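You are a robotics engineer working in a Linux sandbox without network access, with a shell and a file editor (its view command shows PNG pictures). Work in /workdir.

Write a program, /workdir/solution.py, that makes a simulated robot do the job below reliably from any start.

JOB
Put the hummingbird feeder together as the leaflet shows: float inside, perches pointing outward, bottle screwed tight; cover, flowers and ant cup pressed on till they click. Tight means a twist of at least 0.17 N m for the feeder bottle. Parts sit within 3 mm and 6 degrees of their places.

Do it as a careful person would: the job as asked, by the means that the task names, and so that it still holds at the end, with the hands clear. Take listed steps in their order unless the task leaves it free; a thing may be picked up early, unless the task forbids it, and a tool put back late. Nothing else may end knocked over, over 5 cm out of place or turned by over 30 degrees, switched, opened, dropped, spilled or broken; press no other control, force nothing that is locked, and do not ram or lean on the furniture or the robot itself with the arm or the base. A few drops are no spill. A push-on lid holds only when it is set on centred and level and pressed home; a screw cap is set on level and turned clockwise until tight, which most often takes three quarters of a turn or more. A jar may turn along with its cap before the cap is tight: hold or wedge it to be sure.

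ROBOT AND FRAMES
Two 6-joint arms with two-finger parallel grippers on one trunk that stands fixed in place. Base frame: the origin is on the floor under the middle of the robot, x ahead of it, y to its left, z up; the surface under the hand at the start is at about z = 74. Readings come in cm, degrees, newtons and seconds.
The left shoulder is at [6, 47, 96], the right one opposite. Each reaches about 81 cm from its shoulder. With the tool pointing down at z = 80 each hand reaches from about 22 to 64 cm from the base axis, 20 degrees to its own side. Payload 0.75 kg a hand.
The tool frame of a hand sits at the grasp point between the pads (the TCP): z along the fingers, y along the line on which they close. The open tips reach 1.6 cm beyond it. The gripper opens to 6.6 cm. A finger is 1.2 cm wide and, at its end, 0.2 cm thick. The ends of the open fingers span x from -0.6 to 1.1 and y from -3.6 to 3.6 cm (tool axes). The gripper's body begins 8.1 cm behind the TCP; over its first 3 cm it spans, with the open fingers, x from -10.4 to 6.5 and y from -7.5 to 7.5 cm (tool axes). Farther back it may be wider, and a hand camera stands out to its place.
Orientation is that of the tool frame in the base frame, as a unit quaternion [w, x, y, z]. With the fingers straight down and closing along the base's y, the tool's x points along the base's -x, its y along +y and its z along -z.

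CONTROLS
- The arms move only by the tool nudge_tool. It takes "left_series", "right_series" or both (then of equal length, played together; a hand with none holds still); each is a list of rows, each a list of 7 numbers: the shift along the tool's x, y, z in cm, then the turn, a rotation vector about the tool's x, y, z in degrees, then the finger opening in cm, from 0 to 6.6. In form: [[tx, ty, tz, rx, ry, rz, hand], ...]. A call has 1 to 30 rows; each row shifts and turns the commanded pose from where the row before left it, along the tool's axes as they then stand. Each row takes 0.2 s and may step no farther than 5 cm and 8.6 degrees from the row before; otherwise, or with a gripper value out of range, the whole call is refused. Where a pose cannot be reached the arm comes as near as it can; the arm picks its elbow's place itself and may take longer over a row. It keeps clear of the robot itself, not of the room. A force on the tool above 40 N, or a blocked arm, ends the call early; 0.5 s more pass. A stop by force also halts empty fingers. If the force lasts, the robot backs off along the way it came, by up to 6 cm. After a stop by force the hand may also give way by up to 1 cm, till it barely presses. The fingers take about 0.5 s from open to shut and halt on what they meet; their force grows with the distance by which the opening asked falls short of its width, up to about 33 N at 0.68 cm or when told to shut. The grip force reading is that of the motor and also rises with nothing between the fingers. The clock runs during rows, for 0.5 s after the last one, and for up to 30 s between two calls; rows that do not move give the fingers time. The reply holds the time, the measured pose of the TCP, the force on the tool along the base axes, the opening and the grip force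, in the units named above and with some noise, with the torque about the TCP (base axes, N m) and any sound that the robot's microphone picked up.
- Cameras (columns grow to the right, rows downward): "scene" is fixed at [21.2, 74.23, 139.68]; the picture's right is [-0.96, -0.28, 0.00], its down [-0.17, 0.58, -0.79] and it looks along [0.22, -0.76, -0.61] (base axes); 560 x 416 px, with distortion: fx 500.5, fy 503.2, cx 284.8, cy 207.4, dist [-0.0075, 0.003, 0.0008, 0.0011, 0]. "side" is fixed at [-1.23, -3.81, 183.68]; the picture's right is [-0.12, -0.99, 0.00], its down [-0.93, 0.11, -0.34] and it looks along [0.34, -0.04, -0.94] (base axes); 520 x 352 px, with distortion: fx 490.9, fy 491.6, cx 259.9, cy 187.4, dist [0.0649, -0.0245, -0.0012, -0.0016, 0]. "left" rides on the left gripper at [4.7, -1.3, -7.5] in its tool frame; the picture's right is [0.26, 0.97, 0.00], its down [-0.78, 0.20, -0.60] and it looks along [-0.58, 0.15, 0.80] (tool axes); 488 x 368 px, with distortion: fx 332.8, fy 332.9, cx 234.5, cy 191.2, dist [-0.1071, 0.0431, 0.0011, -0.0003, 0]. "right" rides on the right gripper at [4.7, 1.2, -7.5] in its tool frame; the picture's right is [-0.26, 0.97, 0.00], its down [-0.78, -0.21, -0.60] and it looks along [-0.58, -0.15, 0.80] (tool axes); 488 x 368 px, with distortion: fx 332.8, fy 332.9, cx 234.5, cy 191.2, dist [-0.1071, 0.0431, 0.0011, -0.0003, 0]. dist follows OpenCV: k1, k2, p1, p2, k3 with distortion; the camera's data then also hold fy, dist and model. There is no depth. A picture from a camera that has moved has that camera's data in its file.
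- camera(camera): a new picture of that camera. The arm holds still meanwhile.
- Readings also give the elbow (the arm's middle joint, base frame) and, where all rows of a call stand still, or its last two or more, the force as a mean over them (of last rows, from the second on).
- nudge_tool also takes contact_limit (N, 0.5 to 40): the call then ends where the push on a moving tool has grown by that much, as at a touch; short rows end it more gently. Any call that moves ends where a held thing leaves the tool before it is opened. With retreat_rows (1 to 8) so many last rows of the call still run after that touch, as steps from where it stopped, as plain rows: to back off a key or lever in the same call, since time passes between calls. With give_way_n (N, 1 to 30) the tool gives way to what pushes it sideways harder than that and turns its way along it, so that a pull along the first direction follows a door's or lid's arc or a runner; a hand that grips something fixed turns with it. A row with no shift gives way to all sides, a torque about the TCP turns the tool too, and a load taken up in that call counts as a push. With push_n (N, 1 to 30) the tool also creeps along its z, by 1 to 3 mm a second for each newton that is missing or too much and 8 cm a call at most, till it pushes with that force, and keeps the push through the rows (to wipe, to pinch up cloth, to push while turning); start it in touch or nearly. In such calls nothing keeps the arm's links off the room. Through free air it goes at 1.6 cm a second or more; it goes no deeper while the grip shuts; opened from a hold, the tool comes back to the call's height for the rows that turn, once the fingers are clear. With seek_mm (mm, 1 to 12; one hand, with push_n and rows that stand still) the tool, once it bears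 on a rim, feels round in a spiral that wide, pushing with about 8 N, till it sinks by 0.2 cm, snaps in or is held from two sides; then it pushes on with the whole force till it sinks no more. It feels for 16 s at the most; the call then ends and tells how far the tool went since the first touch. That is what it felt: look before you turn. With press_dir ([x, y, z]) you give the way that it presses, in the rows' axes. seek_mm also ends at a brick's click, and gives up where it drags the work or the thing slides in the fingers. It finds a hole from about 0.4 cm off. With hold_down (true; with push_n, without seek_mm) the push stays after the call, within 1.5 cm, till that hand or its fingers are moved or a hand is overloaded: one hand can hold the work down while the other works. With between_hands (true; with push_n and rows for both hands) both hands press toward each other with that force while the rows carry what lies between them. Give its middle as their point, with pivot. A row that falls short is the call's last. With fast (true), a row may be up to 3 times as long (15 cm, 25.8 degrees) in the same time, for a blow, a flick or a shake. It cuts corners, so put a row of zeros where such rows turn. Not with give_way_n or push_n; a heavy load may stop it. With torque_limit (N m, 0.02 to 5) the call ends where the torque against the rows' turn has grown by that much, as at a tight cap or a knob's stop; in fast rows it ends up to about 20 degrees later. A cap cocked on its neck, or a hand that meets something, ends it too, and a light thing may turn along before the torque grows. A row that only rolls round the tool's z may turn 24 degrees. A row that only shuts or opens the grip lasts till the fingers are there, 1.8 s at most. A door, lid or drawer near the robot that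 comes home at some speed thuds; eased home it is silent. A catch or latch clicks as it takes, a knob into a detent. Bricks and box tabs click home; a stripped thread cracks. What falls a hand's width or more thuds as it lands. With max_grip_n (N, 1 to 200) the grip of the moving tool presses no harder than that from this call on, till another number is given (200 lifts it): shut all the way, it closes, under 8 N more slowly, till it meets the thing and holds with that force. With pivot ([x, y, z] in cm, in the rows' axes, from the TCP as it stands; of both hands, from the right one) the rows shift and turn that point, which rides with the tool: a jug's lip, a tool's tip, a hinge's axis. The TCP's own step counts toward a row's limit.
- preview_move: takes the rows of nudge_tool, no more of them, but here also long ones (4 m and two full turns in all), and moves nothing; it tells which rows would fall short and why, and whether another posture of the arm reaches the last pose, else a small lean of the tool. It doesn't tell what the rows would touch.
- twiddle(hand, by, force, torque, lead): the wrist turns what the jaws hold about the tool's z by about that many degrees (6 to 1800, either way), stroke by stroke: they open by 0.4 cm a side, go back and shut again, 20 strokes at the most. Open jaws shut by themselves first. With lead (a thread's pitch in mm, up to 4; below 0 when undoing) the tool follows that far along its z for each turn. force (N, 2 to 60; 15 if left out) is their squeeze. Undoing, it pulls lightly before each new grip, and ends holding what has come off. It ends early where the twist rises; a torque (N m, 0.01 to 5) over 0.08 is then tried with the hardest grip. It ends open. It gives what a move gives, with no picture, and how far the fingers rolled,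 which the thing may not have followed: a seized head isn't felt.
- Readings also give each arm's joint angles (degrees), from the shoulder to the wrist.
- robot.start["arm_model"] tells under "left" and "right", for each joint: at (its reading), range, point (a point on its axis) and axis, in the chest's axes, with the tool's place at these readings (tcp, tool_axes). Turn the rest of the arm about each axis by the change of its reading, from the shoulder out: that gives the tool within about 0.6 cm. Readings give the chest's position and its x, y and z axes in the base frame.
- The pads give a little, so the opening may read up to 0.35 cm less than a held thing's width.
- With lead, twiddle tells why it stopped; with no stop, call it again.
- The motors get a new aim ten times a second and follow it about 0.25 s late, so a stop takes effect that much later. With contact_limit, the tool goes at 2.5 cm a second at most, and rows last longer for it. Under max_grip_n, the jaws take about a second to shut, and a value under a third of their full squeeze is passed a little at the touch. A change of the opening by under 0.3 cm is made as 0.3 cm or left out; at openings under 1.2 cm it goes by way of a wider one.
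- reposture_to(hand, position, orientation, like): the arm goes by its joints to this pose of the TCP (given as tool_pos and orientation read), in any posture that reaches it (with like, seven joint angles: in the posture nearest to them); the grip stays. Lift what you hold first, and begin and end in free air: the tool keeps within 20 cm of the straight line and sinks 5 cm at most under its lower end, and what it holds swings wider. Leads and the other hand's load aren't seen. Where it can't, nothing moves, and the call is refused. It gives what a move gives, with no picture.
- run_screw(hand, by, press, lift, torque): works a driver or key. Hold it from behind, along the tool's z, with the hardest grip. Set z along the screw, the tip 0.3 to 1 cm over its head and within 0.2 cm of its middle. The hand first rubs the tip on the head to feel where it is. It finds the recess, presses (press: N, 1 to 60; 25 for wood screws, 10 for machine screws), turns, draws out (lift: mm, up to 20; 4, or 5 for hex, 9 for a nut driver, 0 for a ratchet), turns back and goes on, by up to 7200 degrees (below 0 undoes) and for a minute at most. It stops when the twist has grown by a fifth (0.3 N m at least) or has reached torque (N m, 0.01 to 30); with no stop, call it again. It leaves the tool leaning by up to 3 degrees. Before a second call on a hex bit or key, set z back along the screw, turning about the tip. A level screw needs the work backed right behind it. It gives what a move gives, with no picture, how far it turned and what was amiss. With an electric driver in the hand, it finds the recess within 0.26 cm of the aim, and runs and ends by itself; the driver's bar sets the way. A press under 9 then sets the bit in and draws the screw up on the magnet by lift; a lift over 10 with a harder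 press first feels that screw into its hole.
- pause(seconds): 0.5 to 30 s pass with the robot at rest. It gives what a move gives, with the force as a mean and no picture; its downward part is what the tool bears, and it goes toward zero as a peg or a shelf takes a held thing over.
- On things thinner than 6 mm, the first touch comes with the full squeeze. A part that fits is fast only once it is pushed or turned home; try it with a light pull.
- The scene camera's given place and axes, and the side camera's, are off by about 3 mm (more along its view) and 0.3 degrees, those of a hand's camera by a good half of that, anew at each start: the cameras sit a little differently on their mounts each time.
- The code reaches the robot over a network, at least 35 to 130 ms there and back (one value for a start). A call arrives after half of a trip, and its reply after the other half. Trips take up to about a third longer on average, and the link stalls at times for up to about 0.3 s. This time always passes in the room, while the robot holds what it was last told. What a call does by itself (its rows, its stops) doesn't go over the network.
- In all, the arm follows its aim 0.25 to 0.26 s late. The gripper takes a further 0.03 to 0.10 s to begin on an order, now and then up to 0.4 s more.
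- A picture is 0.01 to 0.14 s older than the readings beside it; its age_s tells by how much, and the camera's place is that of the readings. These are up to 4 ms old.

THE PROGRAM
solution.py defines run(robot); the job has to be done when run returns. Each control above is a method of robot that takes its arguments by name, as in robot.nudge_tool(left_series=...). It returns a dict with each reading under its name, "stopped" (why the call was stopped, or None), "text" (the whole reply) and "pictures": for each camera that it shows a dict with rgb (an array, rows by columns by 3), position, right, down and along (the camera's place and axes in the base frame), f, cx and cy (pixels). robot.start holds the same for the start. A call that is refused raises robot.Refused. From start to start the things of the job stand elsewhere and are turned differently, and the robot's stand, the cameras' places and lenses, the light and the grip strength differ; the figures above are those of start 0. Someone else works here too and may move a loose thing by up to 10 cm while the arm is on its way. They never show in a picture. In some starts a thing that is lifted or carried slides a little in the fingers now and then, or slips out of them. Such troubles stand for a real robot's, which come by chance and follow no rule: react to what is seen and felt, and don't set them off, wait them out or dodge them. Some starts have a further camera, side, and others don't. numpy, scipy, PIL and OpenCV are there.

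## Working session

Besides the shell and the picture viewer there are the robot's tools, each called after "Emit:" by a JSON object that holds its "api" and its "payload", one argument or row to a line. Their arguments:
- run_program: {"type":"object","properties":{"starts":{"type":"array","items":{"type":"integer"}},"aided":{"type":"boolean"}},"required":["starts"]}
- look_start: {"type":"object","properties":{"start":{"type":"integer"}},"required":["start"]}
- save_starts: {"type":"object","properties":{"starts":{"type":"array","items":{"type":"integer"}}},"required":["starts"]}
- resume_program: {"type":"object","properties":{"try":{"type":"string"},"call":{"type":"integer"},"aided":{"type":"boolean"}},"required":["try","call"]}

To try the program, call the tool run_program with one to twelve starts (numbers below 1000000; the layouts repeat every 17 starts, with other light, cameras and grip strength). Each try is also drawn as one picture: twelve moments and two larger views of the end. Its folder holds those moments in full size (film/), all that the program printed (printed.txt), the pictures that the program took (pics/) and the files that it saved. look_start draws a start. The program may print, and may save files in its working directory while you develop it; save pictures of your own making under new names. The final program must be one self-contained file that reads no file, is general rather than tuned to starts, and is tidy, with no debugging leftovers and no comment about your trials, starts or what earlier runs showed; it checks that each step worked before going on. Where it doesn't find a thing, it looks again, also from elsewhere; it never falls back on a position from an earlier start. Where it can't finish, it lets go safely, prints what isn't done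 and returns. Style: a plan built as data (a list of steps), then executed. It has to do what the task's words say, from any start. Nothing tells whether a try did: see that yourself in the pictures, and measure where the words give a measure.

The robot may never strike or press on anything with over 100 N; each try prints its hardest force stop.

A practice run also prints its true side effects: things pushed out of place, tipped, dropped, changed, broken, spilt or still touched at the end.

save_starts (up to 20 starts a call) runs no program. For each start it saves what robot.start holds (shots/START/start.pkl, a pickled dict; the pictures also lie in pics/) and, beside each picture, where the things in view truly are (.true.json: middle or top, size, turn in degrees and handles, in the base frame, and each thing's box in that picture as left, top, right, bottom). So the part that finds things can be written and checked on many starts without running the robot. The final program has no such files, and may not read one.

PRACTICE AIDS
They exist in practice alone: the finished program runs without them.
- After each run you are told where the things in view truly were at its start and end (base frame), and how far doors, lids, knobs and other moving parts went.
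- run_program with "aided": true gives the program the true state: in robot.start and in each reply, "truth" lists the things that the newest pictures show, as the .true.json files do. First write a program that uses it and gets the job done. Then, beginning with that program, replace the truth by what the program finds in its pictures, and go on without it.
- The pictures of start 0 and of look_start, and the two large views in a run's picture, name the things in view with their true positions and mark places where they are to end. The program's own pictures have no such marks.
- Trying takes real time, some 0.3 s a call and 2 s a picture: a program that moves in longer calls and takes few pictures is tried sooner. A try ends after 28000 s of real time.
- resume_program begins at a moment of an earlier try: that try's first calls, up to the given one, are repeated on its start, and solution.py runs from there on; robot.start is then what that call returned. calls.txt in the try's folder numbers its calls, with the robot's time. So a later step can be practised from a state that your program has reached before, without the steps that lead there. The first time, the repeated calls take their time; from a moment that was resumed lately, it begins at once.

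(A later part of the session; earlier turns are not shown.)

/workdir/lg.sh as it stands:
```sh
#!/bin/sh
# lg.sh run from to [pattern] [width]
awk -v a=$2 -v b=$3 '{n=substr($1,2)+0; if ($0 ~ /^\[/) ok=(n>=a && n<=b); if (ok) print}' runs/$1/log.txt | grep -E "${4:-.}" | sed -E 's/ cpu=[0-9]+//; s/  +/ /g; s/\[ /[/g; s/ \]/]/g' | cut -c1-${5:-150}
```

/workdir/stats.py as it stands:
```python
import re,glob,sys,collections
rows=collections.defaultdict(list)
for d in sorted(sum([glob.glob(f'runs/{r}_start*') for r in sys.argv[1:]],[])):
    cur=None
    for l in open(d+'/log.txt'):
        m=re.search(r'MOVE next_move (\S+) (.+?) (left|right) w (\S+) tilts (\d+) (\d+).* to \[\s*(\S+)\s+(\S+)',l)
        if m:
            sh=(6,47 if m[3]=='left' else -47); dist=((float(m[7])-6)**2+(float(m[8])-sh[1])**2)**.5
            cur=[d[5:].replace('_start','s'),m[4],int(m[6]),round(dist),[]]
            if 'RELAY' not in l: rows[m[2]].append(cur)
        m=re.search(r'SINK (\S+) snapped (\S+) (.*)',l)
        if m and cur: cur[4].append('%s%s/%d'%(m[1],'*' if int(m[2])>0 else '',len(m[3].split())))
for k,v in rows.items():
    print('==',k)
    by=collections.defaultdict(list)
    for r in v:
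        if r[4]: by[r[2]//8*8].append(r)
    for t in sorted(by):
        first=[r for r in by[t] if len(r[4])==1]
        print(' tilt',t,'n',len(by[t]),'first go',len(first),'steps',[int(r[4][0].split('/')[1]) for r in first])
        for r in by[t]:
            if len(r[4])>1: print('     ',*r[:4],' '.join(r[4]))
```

Emit:
{"api": "run_program", "payload": {
  "starts": [17,1,19,20,22,23,24,25,26,29,30],
  "aided": true
}}

```text
start 17: the program ran to its end; ended at 450 s after 302 calls; force stops 0; side effects: none; picture: runs/021_start17/film.png
truly, at the start (base frame, cm): feeder base middle [45.8, -6.9, 75.3], turned -83.0 degrees; feeder float middle [41.9, 9.2, 74.9], turned 128.0 degrees; feeder perch middle [31.2, -39.0, 74.5], turned -101.0 degrees; feeder perch middle [37.9, -20.2, 74.5], turned 6.0 degrees; feeder perch middle [50.9, -55.8, 74.5], turned -142.0 degrees; feeder perch middle [32.6, -3.4, 74.5], turned 55.0 degrees; feeder cover middle [41.9, 23.2, 75.5], turned 104.0 degrees; feeder flower middle [48.9, 35.3, 75.2], turned 138.0 degrees; feeder flower middle [59.0, 25.7, 75.2], turned 126.0 degrees; feeder flower middle [30.3, 4.8, 75.2], turned 102.0 degrees; feeder flower middle [33.2, 12.2, 75.2], turned -74.0 degrees; feeder bottle middle [54.4, -22.3, 80.3], turned -103.0 degrees; ant cup middle [56.1, -32.6, 75.9], turned 24.0 degrees; perch block middle [38.5, -33.0, 74.9], turned -90.0 degrees; bottle block middle [54.4, -22.3, 74.9], turned -103.0 degrees; flower block middle [53.5, 19.0, 74.8], turned -90.0 degrees
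truly, at the end (base frame, cm): feeder base middle [46.0, -6.5, 75.3], turned -83.0 degrees; feeder perch middle [31.2, -39.0, 74.5], turned -101.0 degrees; feeder perch middle [37.9, -20.2, 74.5], turned 6.0 degrees; feeder perch middle [50.9, -55.8, 74.5], turned -142.0 degrees; feeder perch middle [32.6, -3.4, 74.5], turned 55.0 degrees; feeder cover middle [46.4, -7.0, 77.8], turned -173.0 degrees; feeder flower middle [48.9, 35.3, 75.2], turned 138.0 degrees; feeder flower middle [59.0, 25.7, 75.2], turned 126.0 degrees; feeder flower middle [30.3, 4.8, 75.2], turned 102.0 degrees; feeder flower middle [33.2, 12.2, 75.2], turned -74.0 degrees; feeder bottle middle [54.4, -22.3, 80.3], turned -103.0 degrees; ant cup middle [56.1, -32.6, 75.9], turned 24.0 degrees; perch block middle [38.5, -33.0, 74.9], turned -90.0 degrees
CRASH press the cover on           ^^^^^^^^^^^^^^^^^^^^^^^^^^^^
RuntimeError: enough

start 1: the program ran to its end; ended at 903 s after 725 calls; force stops 0; side effects: hum bottle on the floor; picture: runs/021_start1/film.png
truly, at the start (base frame, cm): feeder base middle [44.1, 11.1, 75.3], turned -143.0 degrees; feeder float middle [28.2, 27.6, 74.9], turned 3.0 degrees; feeder perch middle [39.3, -3.4, 74.5], turned 109.0 degrees; feeder perch middle [31.0, -28.9, 74.5], turned -120.0 degrees; feeder perch middle [37.9, -27.2, 74.5], turned 90.0 degrees; feeder perch middle [26.7, -7.1, 74.5], turned 126.0 degrees; feeder cover middle [35.6, 40.7, 75.5], turned 52.0 degrees; feeder flower middle [49.1, 27.0, 75.2], turned 31.0 degrees; feeder flower middle [59.2, 45.8, 75.2], turned -112.0 degrees; feeder flower middle [38.0, 27.4, 75.2], turned 26.0 degrees; feeder flower middle [41.2, 53.0, 75.2], turned -92.0 degrees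; feeder bottle middle [54.2, -16.3, 76.6], turned 53.0 degrees; ant cup middle [41.9, -13.6, 75.9], turned -2.0 degrees; perch block middle [33.5, -13.0, 74.9], turned -90.0 degrees; flower block middle [48.5, 39.0, 74.8], turned -90.0 degrees; bottle block middle [47.5, -6.0, 74.9], turned -90.0 degrees
truly, at the end (base frame, cm): feeder base middle [49.5, -38.4, 75.3], turned -151.0 degrees; feeder float middle [49.5, -38.4, 75.3], turned 1.0 degrees; feeder perch middle [53.8, -46.2, 75.8], turned -62.0 degrees; feeder perch middle [57.3, -34.1, 75.8], turned 30.0 degrees; feeder perch middle [45.3, -30.6, 75.8], turned 115.0 degrees; feeder perch middle [41.7, -42.7, 75.8], turned -151.0 degrees; feeder cover middle [49.5, -38.4, 77.5], turned 119.0 degrees; feeder flower middle [53.3, -36.4, 77.5], turned -96.0 degrees; feeder flower middle [51.6, -42.2, 77.5], turned -62.0 degrees; feeder flower middle [45.8, -40.4, 77.5], turned 84.0 degrees; feeder flower middle [47.4, -34.6, 77.5], turned 101.0 degrees; feeder bottle middle [-28.9, -70.3, 2.6], turned 149.0 degrees; ant cup middle [41.9, -13.6, 75.9], turned -2.0 degrees; flower block middle [48.5, 39.0, 74.8], turned -90.0 degrees
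CRASH set the bottle into the neck           ^^^^^^^^^^^^^^^^^^^^^^^^^^^^
RuntimeError: enough

start 19: the program ran to its end; ended at 1051 s after 810 calls; force stops 0; side effects: hum moat on the floor; picture: runs/021_start19/film.png
truly, at the start (base frame, cm): feeder base middle [37.4, 5.3, 75.3], turned -41.0 degrees; feeder float middle [26.9, 22.0, 74.9], turned 103.0 degrees; feeder perch middle [40.2, -13.2, 74.5], turned 153.0 degrees; feeder perch middle [26.5, -42.9, 74.5], turned -131.0 degrees; feeder perch middle [25.3, -23.2, 74.5], turned -164.0 degrees; feeder perch middle [25.5, -16.7, 74.5], turned -143.0 degrees; feeder cover middle [35.4, 36.1, 75.5], turned 20.0 degrees; feeder flower middle [59.1, 37.5, 75.2], turned -178.0 degrees; feeder flower middle [57.1, 33.1, 75.2], turned 2.0 degrees; feeder flower middle [37.0, 49.0, 75.2], turned -70.0 degrees; feeder flower middle [37.4, 22.8, 75.2], turned 157.0 degrees; feeder bottle middle [56.5, -25.8, 76.6], turned 93.0 degrees; ant cup middle [42.2, -25.0, 75.9], turned -108.0 degrees; perch block middle [33.5, -23.0, 74.9], turned -90.0 degrees; flower block middle [48.5, 29.0, 74.8], turned -90.0 degrees; bottle block middle [47.5, -16.0, 74.9], turned -90.0 degrees
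truly, at the end (base frame, cm): feeder base middle [30.5, -0.1, 75.3], turned -87.0 degrees; feeder float middle [30.5, -0.2, 75.3], turned 63.0 degrees; feeder perch middle [31.0, -9.1, 75.8], turned -86.0 degrees; feeder perch middle [39.4, 0.3, 75.8], turned 3.0 degrees; feeder perch middle [30.0, 8.8, 75.8], turned 94.0 degrees; feeder perch middle [21.6, -0.7, 75.8], turned -173.0 degrees; feeder cover middle [30.5, -0.1, 77.5], turned 93.0 degrees; feeder flower middle [30.4, 4.1, 77.5], turned -33.0 degrees; feeder flower middle [34.8, 0.1, 77.5], turned 76.0 degrees; feeder flower middle [30.8, -4.5, 77.5], turned -16.0 degrees; feeder flower middle [26.1, -0.3, 77.5], turned 146.0 degrees; feeder bottle middle [30.5, -0.1, 83.5], turned 103.0 degrees; flower block middle [48.5, 29.0, 74.8], turned -90.0 degrees; perch block middle [33.5, -23.0, 74.9], turned -90.0 degrees
CRASH press the ant cup on           ^^^^^^^^^^^^^^^^^^^^^^^^^^^^
RuntimeError: enough

start 20: the program ran to its end; ended at 914 s after 694 calls; force stops 0; side effects: none; picture: runs/021_start20/film.png
truly, at the start (base frame, cm): feeder base middle [27.8, 12.6, 75.3], turned 1.0 degrees; feeder float middle [29.3, 37.2, 74.9], turned 129.0 degrees; feeder perch middle [21.7, -19.2, 74.5], turned -53.0 degrees; feeder perch middle [55.5, -17.0, 74.5], turned -7.0 degrees; feeder perch middle [46.9, -27.9, 74.5], turned -38.0 degrees; feeder perch middle [39.5, -28.6, 74.5], turned -76.0 degrees; feeder cover middle [28.5, 48.8, 75.5], turned 169.0 degrees; feeder flower middle [45.6, 24.6, 75.2], turned -152.0 degrees; feeder flower middle [37.1, 34.9, 75.2], turned -82.0 degrees; feeder flower middle [22.1, 24.1, 75.2], turned 88.0 degrees; feeder flower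 middle [36.0, 24.7, 75.2], turned 11.0 degrees; feeder bottle middle [42.1, -7.7, 80.3], turned -118.0 degrees; ant cup middle [44.5, -17.7, 75.9], turned 115.0 degrees; flower block middle [43.5, 39.0, 74.8], turned -90.0 degrees; perch block middle [28.5, -13.0, 74.9], turned -90.0 degrees; bottle block middle [42.1, -7.7, 74.9], turned -118.0 degrees
truly, at the end (base frame, cm): feeder base middle [50.9, -42.2, 75.3], turned -4.0 degrees; feeder float middle [50.9, -42.2, 75.3], turned 141.0 degrees; feeder perch middle [59.8, -42.9, 75.8], turned -5.0 degrees; feeder perch middle [50.2, -51.0, 75.8], turned -94.0 degrees; feeder perch middle [51.5, -33.3, 75.8], turned 86.0 degrees; feeder perch middle [42.0, -41.5, 75.8], turned 176.0 degrees; feeder cover middle [50.9, -42.2, 77.5], turned 175.0 degrees; feeder flower middle [51.3, -37.8, 77.5], turned 68.0 degrees; feeder flower middle [46.5, -41.8, 77.5], turned -148.0 degrees; feeder flower middle [50.5, -46.5, 77.5], turned -24.0 degrees; feeder flower middle [55.1, -42.5, 77.5], turned 120.0 degrees; feeder bottle middle [50.9, -42.2, 83.5], turned -84.0 degrees; ant cup middle [38.6, -24.1, 75.4], turned -103.0 degrees; perch block middle [28.5, -13.0, 74.9], turned -90.0 degrees; bottle block middle [42.1, -7.8, 74.9], turned -118.0 degrees; flower block middle [43.5, 39.0, 74.8], turned -90.0 degrees
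CRASH press the ant cup on           ^^^^^^^^^^^^^^^^^^^^^^^^^^^^
RuntimeError: enough

start 22: the program ran to its end; ended at 787 s after 588 calls; force stops 0; side effects: none; picture: runs/021_start22/film.png
truly, at the start (base frame, cm): feeder base middle [52.9, 8.3, 75.3], turned -172.0 degrees; feeder float middle [41.6, 22.5, 74.9], turned -140.0 degrees; feeder perch middle [64.0, -17.1, 74.5], turned 114.0 degrees; feeder perch middle [57.1, -21.2, 74.5], turned 124.0 degrees; feeder perch middle [38.3, 0.5, 74.5], turned 70.0 degrees; feeder perch middle [47.6, -35.5, 74.5], turned -55.0 degrees; feeder cover middle [44.6, 41.2, 75.5], turned 76.0 degrees; feeder flower middle [35.1, 12.9, 75.2], turned 157.0 degrees; feeder flower middle [59.1, 22.1, 75.2], turned -22.0 degrees; feeder flower middle [63.9, 41.1, 75.2], turned 82.0 degrees; feeder flower middle [49.4, 25.3, 75.2], turned 13.0 degrees; feeder bottle middle [58.4, -9.1, 80.3], turned -84.0 degrees; ant cup middle [57.8, -34.9, 75.9], turned -175.0 degrees; perch block middle [43.5, -18.0, 74.9], turned -90.0 degrees; flower block middle [58.5, 34.0, 74.8], turned -90.0 degrees; bottle block middle [58.4, -9.1, 74.9], turned -84.0 degrees
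truly, at the end (base frame, cm): feeder base middle [55.8, -48.9, 75.3], turned 60.0 degrees; feeder float middle [55.7, -48.8, 75.3], turned 128.0 degrees; feeder perch middle [64.0, -17.1, 74.5], turned 114.0 degrees; feeder perch middle [48.1, -44.5, 75.8], turned 150.0 degrees; feeder perch middle [60.3, -41.1, 75.8], turned 61.0 degrees; feeder perch middle [63.5, -53.3, 75.8], turned -30.0 degrees; feeder cover middle [55.8, -48.9, 77.5], turned -119.0 degrees; feeder flower middle [57.8, -45.1, 77.5], turned 149.0 degrees; feeder flower middle [52.1, -46.8, 77.5], turned -31.0 degrees; feeder flower middle [53.7, -52.7, 77.5], turned -83.0 degrees; feeder flower middle [59.6, -51.0, 77.5], turned 7.0 degrees; feeder bottle middle [58.4, -9.1, 80.3], turned -84.0 degrees; ant cup middle [57.8, -34.9, 75.9], turned -175.0 degrees; bottle block middle [58.4, -9.1, 74.9], turned -84.0 degrees; perch block middle [43.5, -18.0, 74.9], turned -90.0 degrees; feeder leaflet middle [75.3, 10.6, 87.3], turned -90.0 degrees
CRASH set perch 4 in, pointing outward           ^^^^^^^^^^^^^^^^^^^^^^^^^^^^
RuntimeError: enough

start 23: the program ran to its end; ended at 819 s after 634 calls; force stops 0; side effects: none; picture: runs/021_start23/film.png
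truly, at the start (base frame, cm): feeder base middle [35.4, -2.6, 75.3], turned -44.0 degrees; feeder float middle [28.2, 24.0, 74.9], turned -13.0 degrees; feeder perch middle [57.5, -25.1, 74.5], turned 6.0 degrees; feeder perch middle [33.6, -45.9, 74.5], turned -98.0 degrees; feeder perch middle [26.7, -18.7, 74.5], turned 174.0 degrees; feeder perch middle [25.7, -40.5, 74.5], turned -120.0 degrees; feeder cover middle [34.7, 36.8, 75.5], turned -164.0 degrees; feeder flower middle [46.2, 37.9, 75.2], turned 45.0 degrees; feeder flower middle [37.6, 14.0, 75.2], turned -71.0 degrees; feeder flower middle [51.7, 11.7, 75.2], turned -112.0 degrees; feeder flower middle [51.8, 3.9, 75.2], turned 110.0 degrees; feeder bottle middle [62.3, -37.2, 76.6], turned -41.0 degrees; ant cup middle [63.9, -27.1, 75.9], turned -175.0 degrees; perch block middle [33.5, -28.0, 74.9], turned -90.0 degrees; bottle block middle [47.5, -21.0, 74.9], turned -90.0 degrees; feeder leaflet middle [65.2, 1.9, 87.3], turned -90.0 degrees
truly, at the end (base frame, cm): feeder base middle [30.4, -0.6, 75.3], turned 153.0 degrees; feeder float middle [30.4, -0.6, 75.3], turned 52.0 degrees; feeder perch middle [34.4, 7.3, 75.8], turned 63.0 degrees; feeder perch middle [22.4, 3.4, 75.8], turned 153.0 degrees; feeder perch middle [38.3, -4.7, 75.8], turned -27.0 degrees; feeder perch middle [26.3, -8.6, 75.8], turned -117.0 degrees; feeder cover middle [30.4, -0.6, 77.5], turned -28.0 degrees; feeder flower middle [28.3, -4.4, 77.5], turned 80.0 degrees; feeder flower middle [26.6, 1.5, 77.5], turned 61.0 degrees; feeder flower middle [34.2, -2.8, 77.5], turned -66.0 degrees; feeder flower middle [32.4, 3.2, 77.5], turned 44.0 degrees; feeder bottle middle [28.6, 68.0, 76.4], turned -90.0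 degrees; ant cup middle [63.9, -27.1, 75.9], turned -175.0 degrees; perch block middle [33.5, -28.0, 74.9], turned -90.0 degrees
CRASH set the bottle into the neck           ^^^^^^^^^^^^^^^^^^^^^^^^^^^^
RuntimeError: enough

start 24: the program ran to its end; ended at 1008 s after 746 calls; force stops 0; side effects: none; picture: runs/021_start24/film.png
truly, at the start (base frame, cm): feeder base middle [46.5, 9.0, 75.3], turned -90.0 degrees; feeder float middle [44.8, 22.1, 74.9], turned 121.0 degrees; feeder perch middle [58.8, 2.5, 74.5], turned 80.0 degrees; feeder perch middle [30.5, 7.1, 74.5], turned 154.0 degrees; feeder perch middle [40.9, -34.8, 74.5], turned 0.0 degrees; feeder perch middle [31.4, -10.5, 74.5], turned 81.0 degrees; feeder cover middle [38.6, 41.4, 75.5], turned -123.0 degrees; feeder flower middle [62.3, 41.3, 75.2], turned 26.0 degrees; feeder flower middle [31.6, 24.5, 75.2], turned -2.0 degrees; feeder flower middle [55.0, 22.3, 75.2], turned -41.0 degrees; feeder flower middle [58.8, 29.8, 75.2], turned -77.0 degrees; feeder bottle middle [70.4, -25.6, 76.6], turned -1.0 degrees; ant cup middle [50.5, -22.3, 75.9], turned 107.0 degrees; flower block middle [53.5, 34.0, 74.8], turned -90.0 degrees; perch block middle [38.5, -18.0, 74.9], turned -90.0 degrees; bottle block middle [52.5, -11.0, 74.9], turned -90.0 degrees
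truly, at the end (base frame, cm): feeder base middle [56.3, -45.6, 75.3], turned -106.0 degrees; feeder float middle [56.3, -45.5, 75.3], turned -17.0 degrees; feeder perch middle [53.9, -54.1, 75.8], turned -106.0 degrees; feeder perch middle [47.8, -43.1, 75.8], turned 164.0 degrees; feeder perch middle [58.7, -37.0, 75.8], turned 75.0 degrees; feeder perch middle [64.9, -48.0, 75.8], turned -16.0 degrees; feeder cover middle [60.3, -47.9, 78.2], turned -107.0 degrees; feeder flower middle [59.2, -52.1, 78.3], turned -36.0 degrees; feeder flower middle [56.2, -46.6, 77.9], turned 145.0 degrees; feeder flower middle [61.6, -43.8, 78.1], turned -52.0 degrees; feeder flower middle [64.4, -49.2, 78.5], turned -124.0 degrees; feeder bottle middle [60.0, -47.7, 84.2], turned -117.0 degrees; ant cup middle [59.5, -47.4, 91.5], turned 91.0 degrees; flower block middle [53.5, 34.0, 74.8], turned -90.0 degrees
CRASH press the ant cup on           ^^^^^^^^^^^^^^^^^^^^^^^^^^^^
RuntimeError: enough

start 25: the program ran to its end; ended at 1187 s after 948 calls; force stops 0; side effects: hum moat on the floor; picture: runs/021_start25/film.png
truly, at the start (base frame, cm): feeder base middle [41.1, 2.2, 75.3], turned 107.0 degrees; feeder float middle [45.8, 16.4, 74.9], turned 2.0 degrees; feeder perch middle [56.7, 11.2, 74.5], turned 68.0 degrees; feeder perch middle [29.5, -17.9, 75.5], turned -52.0 degrees; feeder perch middle [40.1, -40.4, 74.5], turned 15.0 degrees; feeder perch middle [55.7, -24.3, 74.5], turned 150.0 degrees; feeder cover middle [34.9, 30.4, 75.5], turned -85.0 degrees; feeder flower middle [33.7, 18.0, 75.2], turned 107.0 degrees; feeder flower middle [35.7, 43.8, 75.2], turned -4.0 degrees; feeder flower middle [44.9, 35.3, 75.2], turned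 -63.0 degrees; feeder flower middle [63.8, 43.9, 75.2], turned -117.0 degrees; feeder bottle middle [57.5, -4.9, 76.6], turned 70.0 degrees; ant cup middle [59.2, -34.1, 75.9], turned 161.0 degrees; flower block middle [53.5, 29.0, 74.8], turned -90.0 degrees; perch block middle [36.4, -22.7, 74.9], turned -89.0 degrees; bottle block middle [52.5, -16.0, 74.9], turned -90.0 degrees
truly, at the end (base frame, cm): feeder base middle [36.3, 1.8, 75.3], turned 87.0 degrees; feeder float middle [36.4, 1.8, 75.3], turned 63.0 degrees; feeder perch middle [45.3, 1.4, 75.8], turned -3.0 degrees; feeder perch middle [36.8, 10.7, 75.8], turned 87.0 degrees; feeder perch middle [27.4, 2.3, 75.8], turned 176.0 degrees; feeder perch middle [35.9, -7.1, 75.8], turned -93.0 degrees; feeder cover middle [36.3, 1.8, 77.5], turned -93.0 degrees; feeder flower middle [36.5, 6.1, 77.5], turned 143.0 degrees; feeder flower middle [32.1, 1.9, 77.5], turned -93.0 degrees; feeder flower middle [36.1, -2.6, 77.5], turned -129.0 degrees; feeder flower middle [40.7, 1.6, 77.5], turned 50.0 degrees; feeder bottle middle [36.3, 1.8, 83.5], turned 92.0 degrees; ant cup middle [-0.5, 36.7, 1.9], turned -173.0 degrees; flower block middle [53.5, 29.0, 74.8], turned -90.0 degrees
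CRASH press the ant cup on           ^^^^^^^^^^^^^^^^^^^^^^^^^^^^
RuntimeError: enough

start 26: the program ran to its end; ended at 977 s after 669 calls; force stops 0; side effects: none; picture: runs/021_start26/film.png
truly, at the start (base frame, cm): feeder base middle [40.2, 19.8, 75.3], turned -92.0 degrees; feeder float middle [46.2, 61.9, 74.9], turned 80.0 degrees; feeder perch middle [58.2, -9.3, 74.5], turned 98.0 degrees; feeder perch middle [27.6, -11.6, 75.3], turned -17.0 degrees; feeder perch middle [27.0, 5.0, 74.5], turned -91.0 degrees; feeder perch middle [40.7, -11.3, 74.5], turned 139.0 degrees; feeder cover middle [38.0, 50.1, 75.5], turned -177.0 degrees; feeder flower middle [33.2, 36.1, 75.2], turned -61.0 degrees; feeder flower middle [63.0, 45.2, 75.2], turned -115.0 degrees; feeder flower middle [27.4, 18.2, 75.2], turned 38.0 degrees; feeder flower middle [52.5, 24.9, 75.2], turned 61.0 degrees; feeder bottle middle [44.1, 0.8, 80.3], turned -74.0 degrees; ant cup middle [51.5, -15.8, 75.9], turned 176.0 degrees; perch block middle [31.2, -9.6, 74.9], turned -105.0 degrees; bottle block middle [44.1, 0.8, 74.9], turned -74.0 degrees; flower block middle [48.5, 44.0, 74.8], turned -90.0 degrees
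truly, at the end (base frame, cm): feeder base middle [41.0, 19.3, 75.3], turned -95.0 degrees; feeder float middle [41.0, 19.3, 75.3], turned 45.0 degrees; feeder perch middle [32.1, 20.1, 75.8], turned 175.0 degrees; feeder perch middle [49.9, 18.5, 75.8], turned -5.0 degrees; feeder perch middle [40.2, 10.4, 75.8], turned -96.0 degrees; feeder perch middle [41.8, 28.1, 75.8], turned 85.0 degrees; feeder cover middle [41.0, 19.3, 77.5], turned 174.0 degrees; feeder flower middle [40.6, 15.0, 77.5], turned -24.0 degrees; feeder flower middle [45.3, 18.8, 77.5], turned -42.0 degrees; feeder flower middle [41.4, 23.5, 77.5], turned -168.0 degrees; feeder flower middle [36.8, 19.7, 77.5], turned -60.0 degrees; feeder bottle middle [41.0, 19.3, 83.5], turned 73.0 degrees; ant cup middle [24.2, 13.1, 75.9], turned 150.0 degrees; bottle block middle [44.1, 0.8, 74.9], turned -74.0 degrees; perch block middle [31.2, -9.6, 74.9], turned -105.0 degrees; flower block middle [48.5, 44.0, 74.8], turned -90.0 degrees
CRASH press the ant cup on           ^^^^^^^^^^^^^^^^^^^^^^^^^^^^
RuntimeError: enough

start 29: the program ran to its end; ended at 613 s after 475 calls; force stops 0; side effects: none; picture: runs/021_start29/film.png
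truly, at the start (base frame, cm): feeder base middle [50.4, 1.0, 75.3], turned 21.0 degrees; feeder float middle [37.9, 20.1, 74.9], turned -156.0 degrees; feeder perch middle [36.0, -3.9, 74.5], turned 97.0 degrees; feeder perch middle [75.8, -27.9, 74.5], turned -8.0 degrees; feeder perch middle [37.0, -40.4, 74.5], turned -144.0 degrees; feeder perch middle [37.2, -15.3, 74.5], turned 7.0 degrees; feeder cover middle [43.8, 41.5, 75.5], turned 44.0 degrees; feeder flower middle [51.4, 27.9, 75.2], turned 165.0 degrees; feeder flower middle [54.7, 16.9, 75.2], turned -77.0 degrees; feeder flower middle [60.5, 41.6, 75.2], turned 127.0 degrees; feeder flower middle [52.9, 21.6, 75.2], turned -24.0 degrees; feeder bottle middle [49.5, -42.4, 76.6], turned 159.0 degrees; ant cup middle [53.1, -29.4, 75.9], turned 95.0 degrees; perch block middle [43.5, -23.0, 74.9], turned -90.0 degrees; flower block middle [58.5, 29.0, 74.8], turned -90.0 degrees; bottle block middle [57.5, -16.0, 74.9], turned -90.0 degrees
truly, at the end (base frame, cm): feeder base middle [59.0, -54.5, 75.3], turned -150.0 degrees; feeder float middle [59.0, -54.5, 75.3], turned -5.0 degrees; feeder perch middle [66.8, -50.1, 75.8], turned 30.0 degrees; feeder perch middle [75.8, -27.9, 74.5], turned -8.0 degrees; feeder perch middle [37.0, -40.4, 74.5], turned -144.0 degrees; feeder perch middle [54.6, -46.8, 75.8], turned 120.0 degrees; feeder cover middle [59.0, -54.5, 77.5], turned -59.0 degrees; feeder flower middle [61.1, -58.2, 77.5], turned 139.0 degrees; feeder flower middle [55.3, -56.7, 77.5], turned -41.0 degrees; feeder flower middle [56.9, -50.8, 77.5], turned 13.0 degrees; feeder flower middle [62.7, -52.3, 77.5], turned 121.0 degrees; feeder bottle middle [49.1, -41.6, 76.6], turned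 75.0 degrees; ant cup middle [53.1, -29.4, 75.9], turned 95.0 degrees; bottle block middle [57.5, -16.0, 74.9], turned -90.0 degrees; feeder leaflet middle [74.5, 4.8, 87.3], turned -85.0 degrees; perch block middle [43.5, -23.0, 74.9], turned -90.0 degrees
CRASH set perch 3 in, pointing outward           ^^^^^^^^^^^^^^^^^^^^^^^^^^^^
RuntimeError: enough

start 30: the program ran to its end; ended at 856 s after 645 calls; force stops 0; side effects: none; picture: runs/021_start30/film.png
truly, at the start (base frame, cm): feeder base middle [29.9, 0.7, 75.3], turned 114.0 degrees; feeder float middle [45.3, 10.7, 74.9], turned -96.0 degrees; feeder perch middle [40.7, -38.8, 74.5], turned 24.0 degrees; feeder perch middle [22.5, -24.1, 74.5], turned -88.0 degrees; feeder perch middle [23.0, -36.9, 74.5], turned 3.0 degrees; feeder perch middle [43.7, -30.2, 74.5], turned 171.0 degrees; feeder cover middle [32.9, 24.1, 75.5], turned 172.0 degrees; feeder flower middle [27.1, 45.8, 75.2], turned -110.0 degrees; feeder flower middle [21.9, 21.3, 75.2], turned 124.0 degrees; feeder flower middle [41.2, 41.8, 75.2], turned 88.0 degrees; feeder flower middle [46.1, 5.0, 75.2], turned 46.0 degrees; feeder bottle middle [46.4, -4.7, 76.6], turned -152.0 degrees; ant cup middle [62.2, -26.1, 75.9], turned 89.0 degrees; flower block middle [43.5, 29.0, 74.8], turned -90.0 degrees; bottle block middle [42.5, -16.0, 74.9], turned -90.0 degrees; perch block middle [28.5, -23.0, 74.9], turned -90.0 degrees
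truly, at the end (base frame, cm): feeder base middle [30.1, 1.1, 75.3], turned 117.0 degrees; feeder float middle [30.1, 1.0, 75.3], turned 64.0 degrees; feeder perch middle [34.2, -6.9, 75.8], turned -62.0 degrees; feeder perch middle [38.1, 5.1, 75.8], turned 27.0 degrees; feeder perch middle [22.2, -3.0, 75.8], turned -153.0 degrees; feeder perch middle [26.1, 9.0, 75.8], turned 116.0 degrees; feeder cover middle [30.1, 1.1, 77.5], turned 117.0 degrees; feeder flower middle [32.1, -2.8, 77.5], turned -28.0 degrees; feeder flower middle [34.0, 3.0, 77.5], turned -9.0 degrees; feeder flower middle [28.2, 5.0, 77.5], turned 63.0 degrees; feeder flower middle [26.3, -0.8, 77.5], turned 99.0 degrees; feeder bottle middle [30.1, 1.1, 83.5], turned 12.0 degrees; ant cup middle [30.1, 1.1, 90.8], turned -109.0 degrees; flower block middle [43.5, 29.0, 74.8], turned -90.0 degrees; perch block middle [28.5, -23.0, 74.9], turned -90.0 degrees
done
```

```bash
cd /workdir; for s in 17 1 19 20 22 23 24 25 26 29 30; do echo "== s$s"; ./lg.sh 021_start$s 0 9999 "PRINT|heard" 150 | grep -v torque_limit | sed -E "s/ send (left|right) .*'heard'/ heard/; s/PRINT //; s/the (left|right) arm was stopped: stopped in//" | cut -c1-100; done; python stats.py 021
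```

```text
== s17
[89 t=165] the float is not where it was
[213 t=320] the cover is not between the fingers as it should be
[231 t=355] the cover is not where it was
[266 t=403] no cover is to be seen
[302 t=450] no cover is to be seen
== s1
[477 t=585] the perch does not go home
[633 t=775] heard: 'thud, thud'}
[635 t=779] the bottle is not between the fingers as it should be
[653 t=812] the bottle is not where it was
[689 t=858] no bottle is to be seen
[725 t=903] no bottle is to be seen
== s19
[717 t=920] heard: 'thud, thud'}
[720 t=924] the ant cup is not between the fingers as it should be
[738 t=955] the ant cup is not where it was
[774 t=1005] no ant cup is to be seen
[810 t=1051] no ant cup is to be seen
== s20
[606 t=779] heard: 'thud'}
[609 t=790] the ant cup is not between the fingers as it should be
[627 t=825] the ant cup is not where it was
[681 t=901] the fingers missed the ant cup
[694 t=914] the fingers missed the ant cup
== s22
[575 t=764] no hand can bring the perch to its place
[580 t=774] no hand can bring the perch to its place
[584 t=780] no hand can bring the perch to its place
[588 t=786] no hand can bring the perch to its place
== s23
[120 t=183] the cover is not between the fingers as it should be
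[543 t=692] the bottle is not between the fingers as it should be
[562 t=722] the bottle is not where it was
[598 t=772] no bottle is to be seen
[634 t=819] no bottle is to be seen
== s24
[614 t=812] heard: 'thud'}
[617 t=816] the ant cup is not between the fingers as it should be
[636 t=852] the ant cup is not where it was
[700 t=930] heard: 'snap, pop'}
[727 t=969] the feeder is not where it was
[746 t=1007] the ant cup is not where it was
== s25
[361 t=457] the flower does not go home
[855 t=1051] heard: 'thud'}
[856 t=1054] heard: 'thud'}
[858 t=1057] the ant cup is not between the fingers as it should be
[877 t=1094] the ant cup is not where it was
[912 t=1141] no ant cup is to be seen
[948 t=1187] no ant cup is to be seen
== s26
[577 t=831] heard: 'thud'}
[580 t=835] the ant cup is not between the fingers as it should be
[598 t=862] the ant cup is not where it was
[650 t=941] the ant cup is not between the fingers as it should be
[669 t=977] the ant cup is not where it was
== s29
[449 t=563] no hand can bring the perch to its place
[458 t=577] no hand can bring the perch to its place
[467 t=599] no hand can bring the perch to its place
[475 t=613] no hand can bring the perch to its place
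== s30
[540 t=711] heard: 'thud'}
[543 t=716] the ant cup is not between the fingers as it should be
[562 t=754] the ant cup is not where it was
== float
 tilt 0 n 8 first go 8 steps [10, 16, 14, 13, 8, 7, 11, 10]
 tilt 8 n 1 first go 1 steps [9]
 tilt 16 n 1 first go 1 steps [10]
 tilt 24 n 1 first go 0 steps []
      021s17 1.45 30 57 1.82/5 1.72/8 1.72/7 0.20/13
== cover
 tilt 0 n 6 first go 6 steps [10, 12, 10, 10, 14, 10]
 tilt 8 n 3 first go 2 steps [16, 10]
      021s22 3.9 15 61 0.51/6 -0.08*/14
 tilt 16 n 1 first go 1 steps [15]
== flower
 tilt 0 n 34 first go 24 steps [13, 13, 14, 14, 14, 9, 15, 14, 15, 11, 12, 10, 9, 11, 13, 8, 9, 13, 11, 9, 12, 10, 10, 12]
      021s1 2.48 7 44 0.94/6 0.85/8 0.02*/18
      021s1 2.48 7 42 0.78/5 0.79/7 0.79/4 0.76/8 0.80/7 -0.11*/10
      021s19 2.48 7 55 0.68/4 0.69/7 0.68/5 0.67/6 -0.21*/10
      021s19 2.48 7 57 0.68/5 -0.20*/13
      021s22 2.48 7 45 0.78/5 0.10*/11
      021s23 2.48 7 58 0.84/4 -0.03*/14
      021s23 2.48 7 56 0.72/9 -0.14*/9
      021s25 2.48 7 51 0.90/6 0.00*/11
      021s25 2.48 7 56 0.05/16 0.05/19 0.02/12
      021s25 2.48 7 56 0.86/5 -0.03*/13
 tilt 8 n 3 first go 3 steps [9, 9, 15]
 tilt 16 n 2 first go 0 steps []
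      021s22 2.48 22 53 0.73/6 -0.20*/8
      021s23 2.48 22 52 0.96/4 0.97/5 0.09*/13
 tilt 24 n 2 first go 1 steps [14]
      021s22 2.48 30 52 0.62/6 0.63/5 0.63/5 0.65/4 0.63/5 -0.29*/12
== perch
 tilt 0 n 1 first go 1 steps [10]
 tilt 8 n 29 first go 24 steps [8, 15, 10, 10, 9, 7, 14, 16, 11, 10, 9, 8, 8, 8, 11, 9, 8, 11, 13, 12, 12, 9, 10, 10]
      021s19 1.3 15 60 1.52/5 1.52/5 1.51/7 1.53/6 1.53/4 1.52/8 1.42/7 1.52/6 0.03/13
      021s20 1.3 15 37 1.49/5 1.52/6 -0.02/14
      021s24 1.3 15 56 1.58/5 1.67/4 1.67/4 0.18/10
      021s25 1.3 15 51 1.53/5 1.53/7 1.52/4 1.54/4 1.50/5 1.55/7 1.55/6 1.51/6 1.59/9 1.50/5 0.03/15
      021s29 1.3 10 49 2.13/3 2.09/4 1.51/11 1.51/5 1.51/5 1.52/4 1.50/6 1.49/6 1.53/6 -0.04/8
 tilt 16 n 6 first go 5 steps [9, 8, 10, 8, 10]
      021s23 1.3 20 45 1.60/4 0.13/8
 tilt 24 n 2 first go 1 steps [9]
      021s1 1.3 25 48 0.51/8 0.59/7 0.68/7
== bottle
 tilt 24 n 2 first go 2 steps [8, 6]
 tilt 40 n 2 first go 1 steps [14]
      021s19 5.2 45 53 0.87/5 1.10/8 0.13/6
 tilt 48 n 2 first go 2 steps [10, 6]
== ant cup
 tilt 0 n 2 first go 2 steps [16, 14]
```

```bash
cd /workdir && ls && wc -l src/*.py
```

```text
__pycache__
a.txt
b.txt
build.sh
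c1.py
cal1.py
cal2.py
cal_004_start13.pkl
cl.py
cov.py
data.py
dev.py
e1.py
e2.py
ed.py
ex.py
exp.py
fake.py
feeder.py
fr1.py
fr2.py
fr3.py
g1.py
g2.py
g3.py
geo.py
h1.py
h2.py
h3.py
h4.py
k1.py
k2.py
k3.py
lg.sh
lib.py
mont.py
o1.py
o2.py
o3.py
o4.py
o5.py
o6.py
o7.py
o8.py
ov.py
p1.py
pics
plot.py
q1.py
q2.py
q3.py
rp.py
runs
rv.py
scratch
sets.pkl
sh1.py
sh2.py
shots
solution.py
src
st2.py
start0
state.py
stats.py
t1.py
tools_up.py
view
vis.py
  144 src/00_geometry.py
  161 src/10_parts.py
  229 src/20_arm.py
  203 src/30_vision.py
  197 src/35_recognition.py
   50 src/40_calibration.py
  128 src/50_room.py
  206 src/60_scene.py
  236 src/70_planner.py
  167 src/80_skills.py
  259 src/90_assembly.py
 1980 total
```

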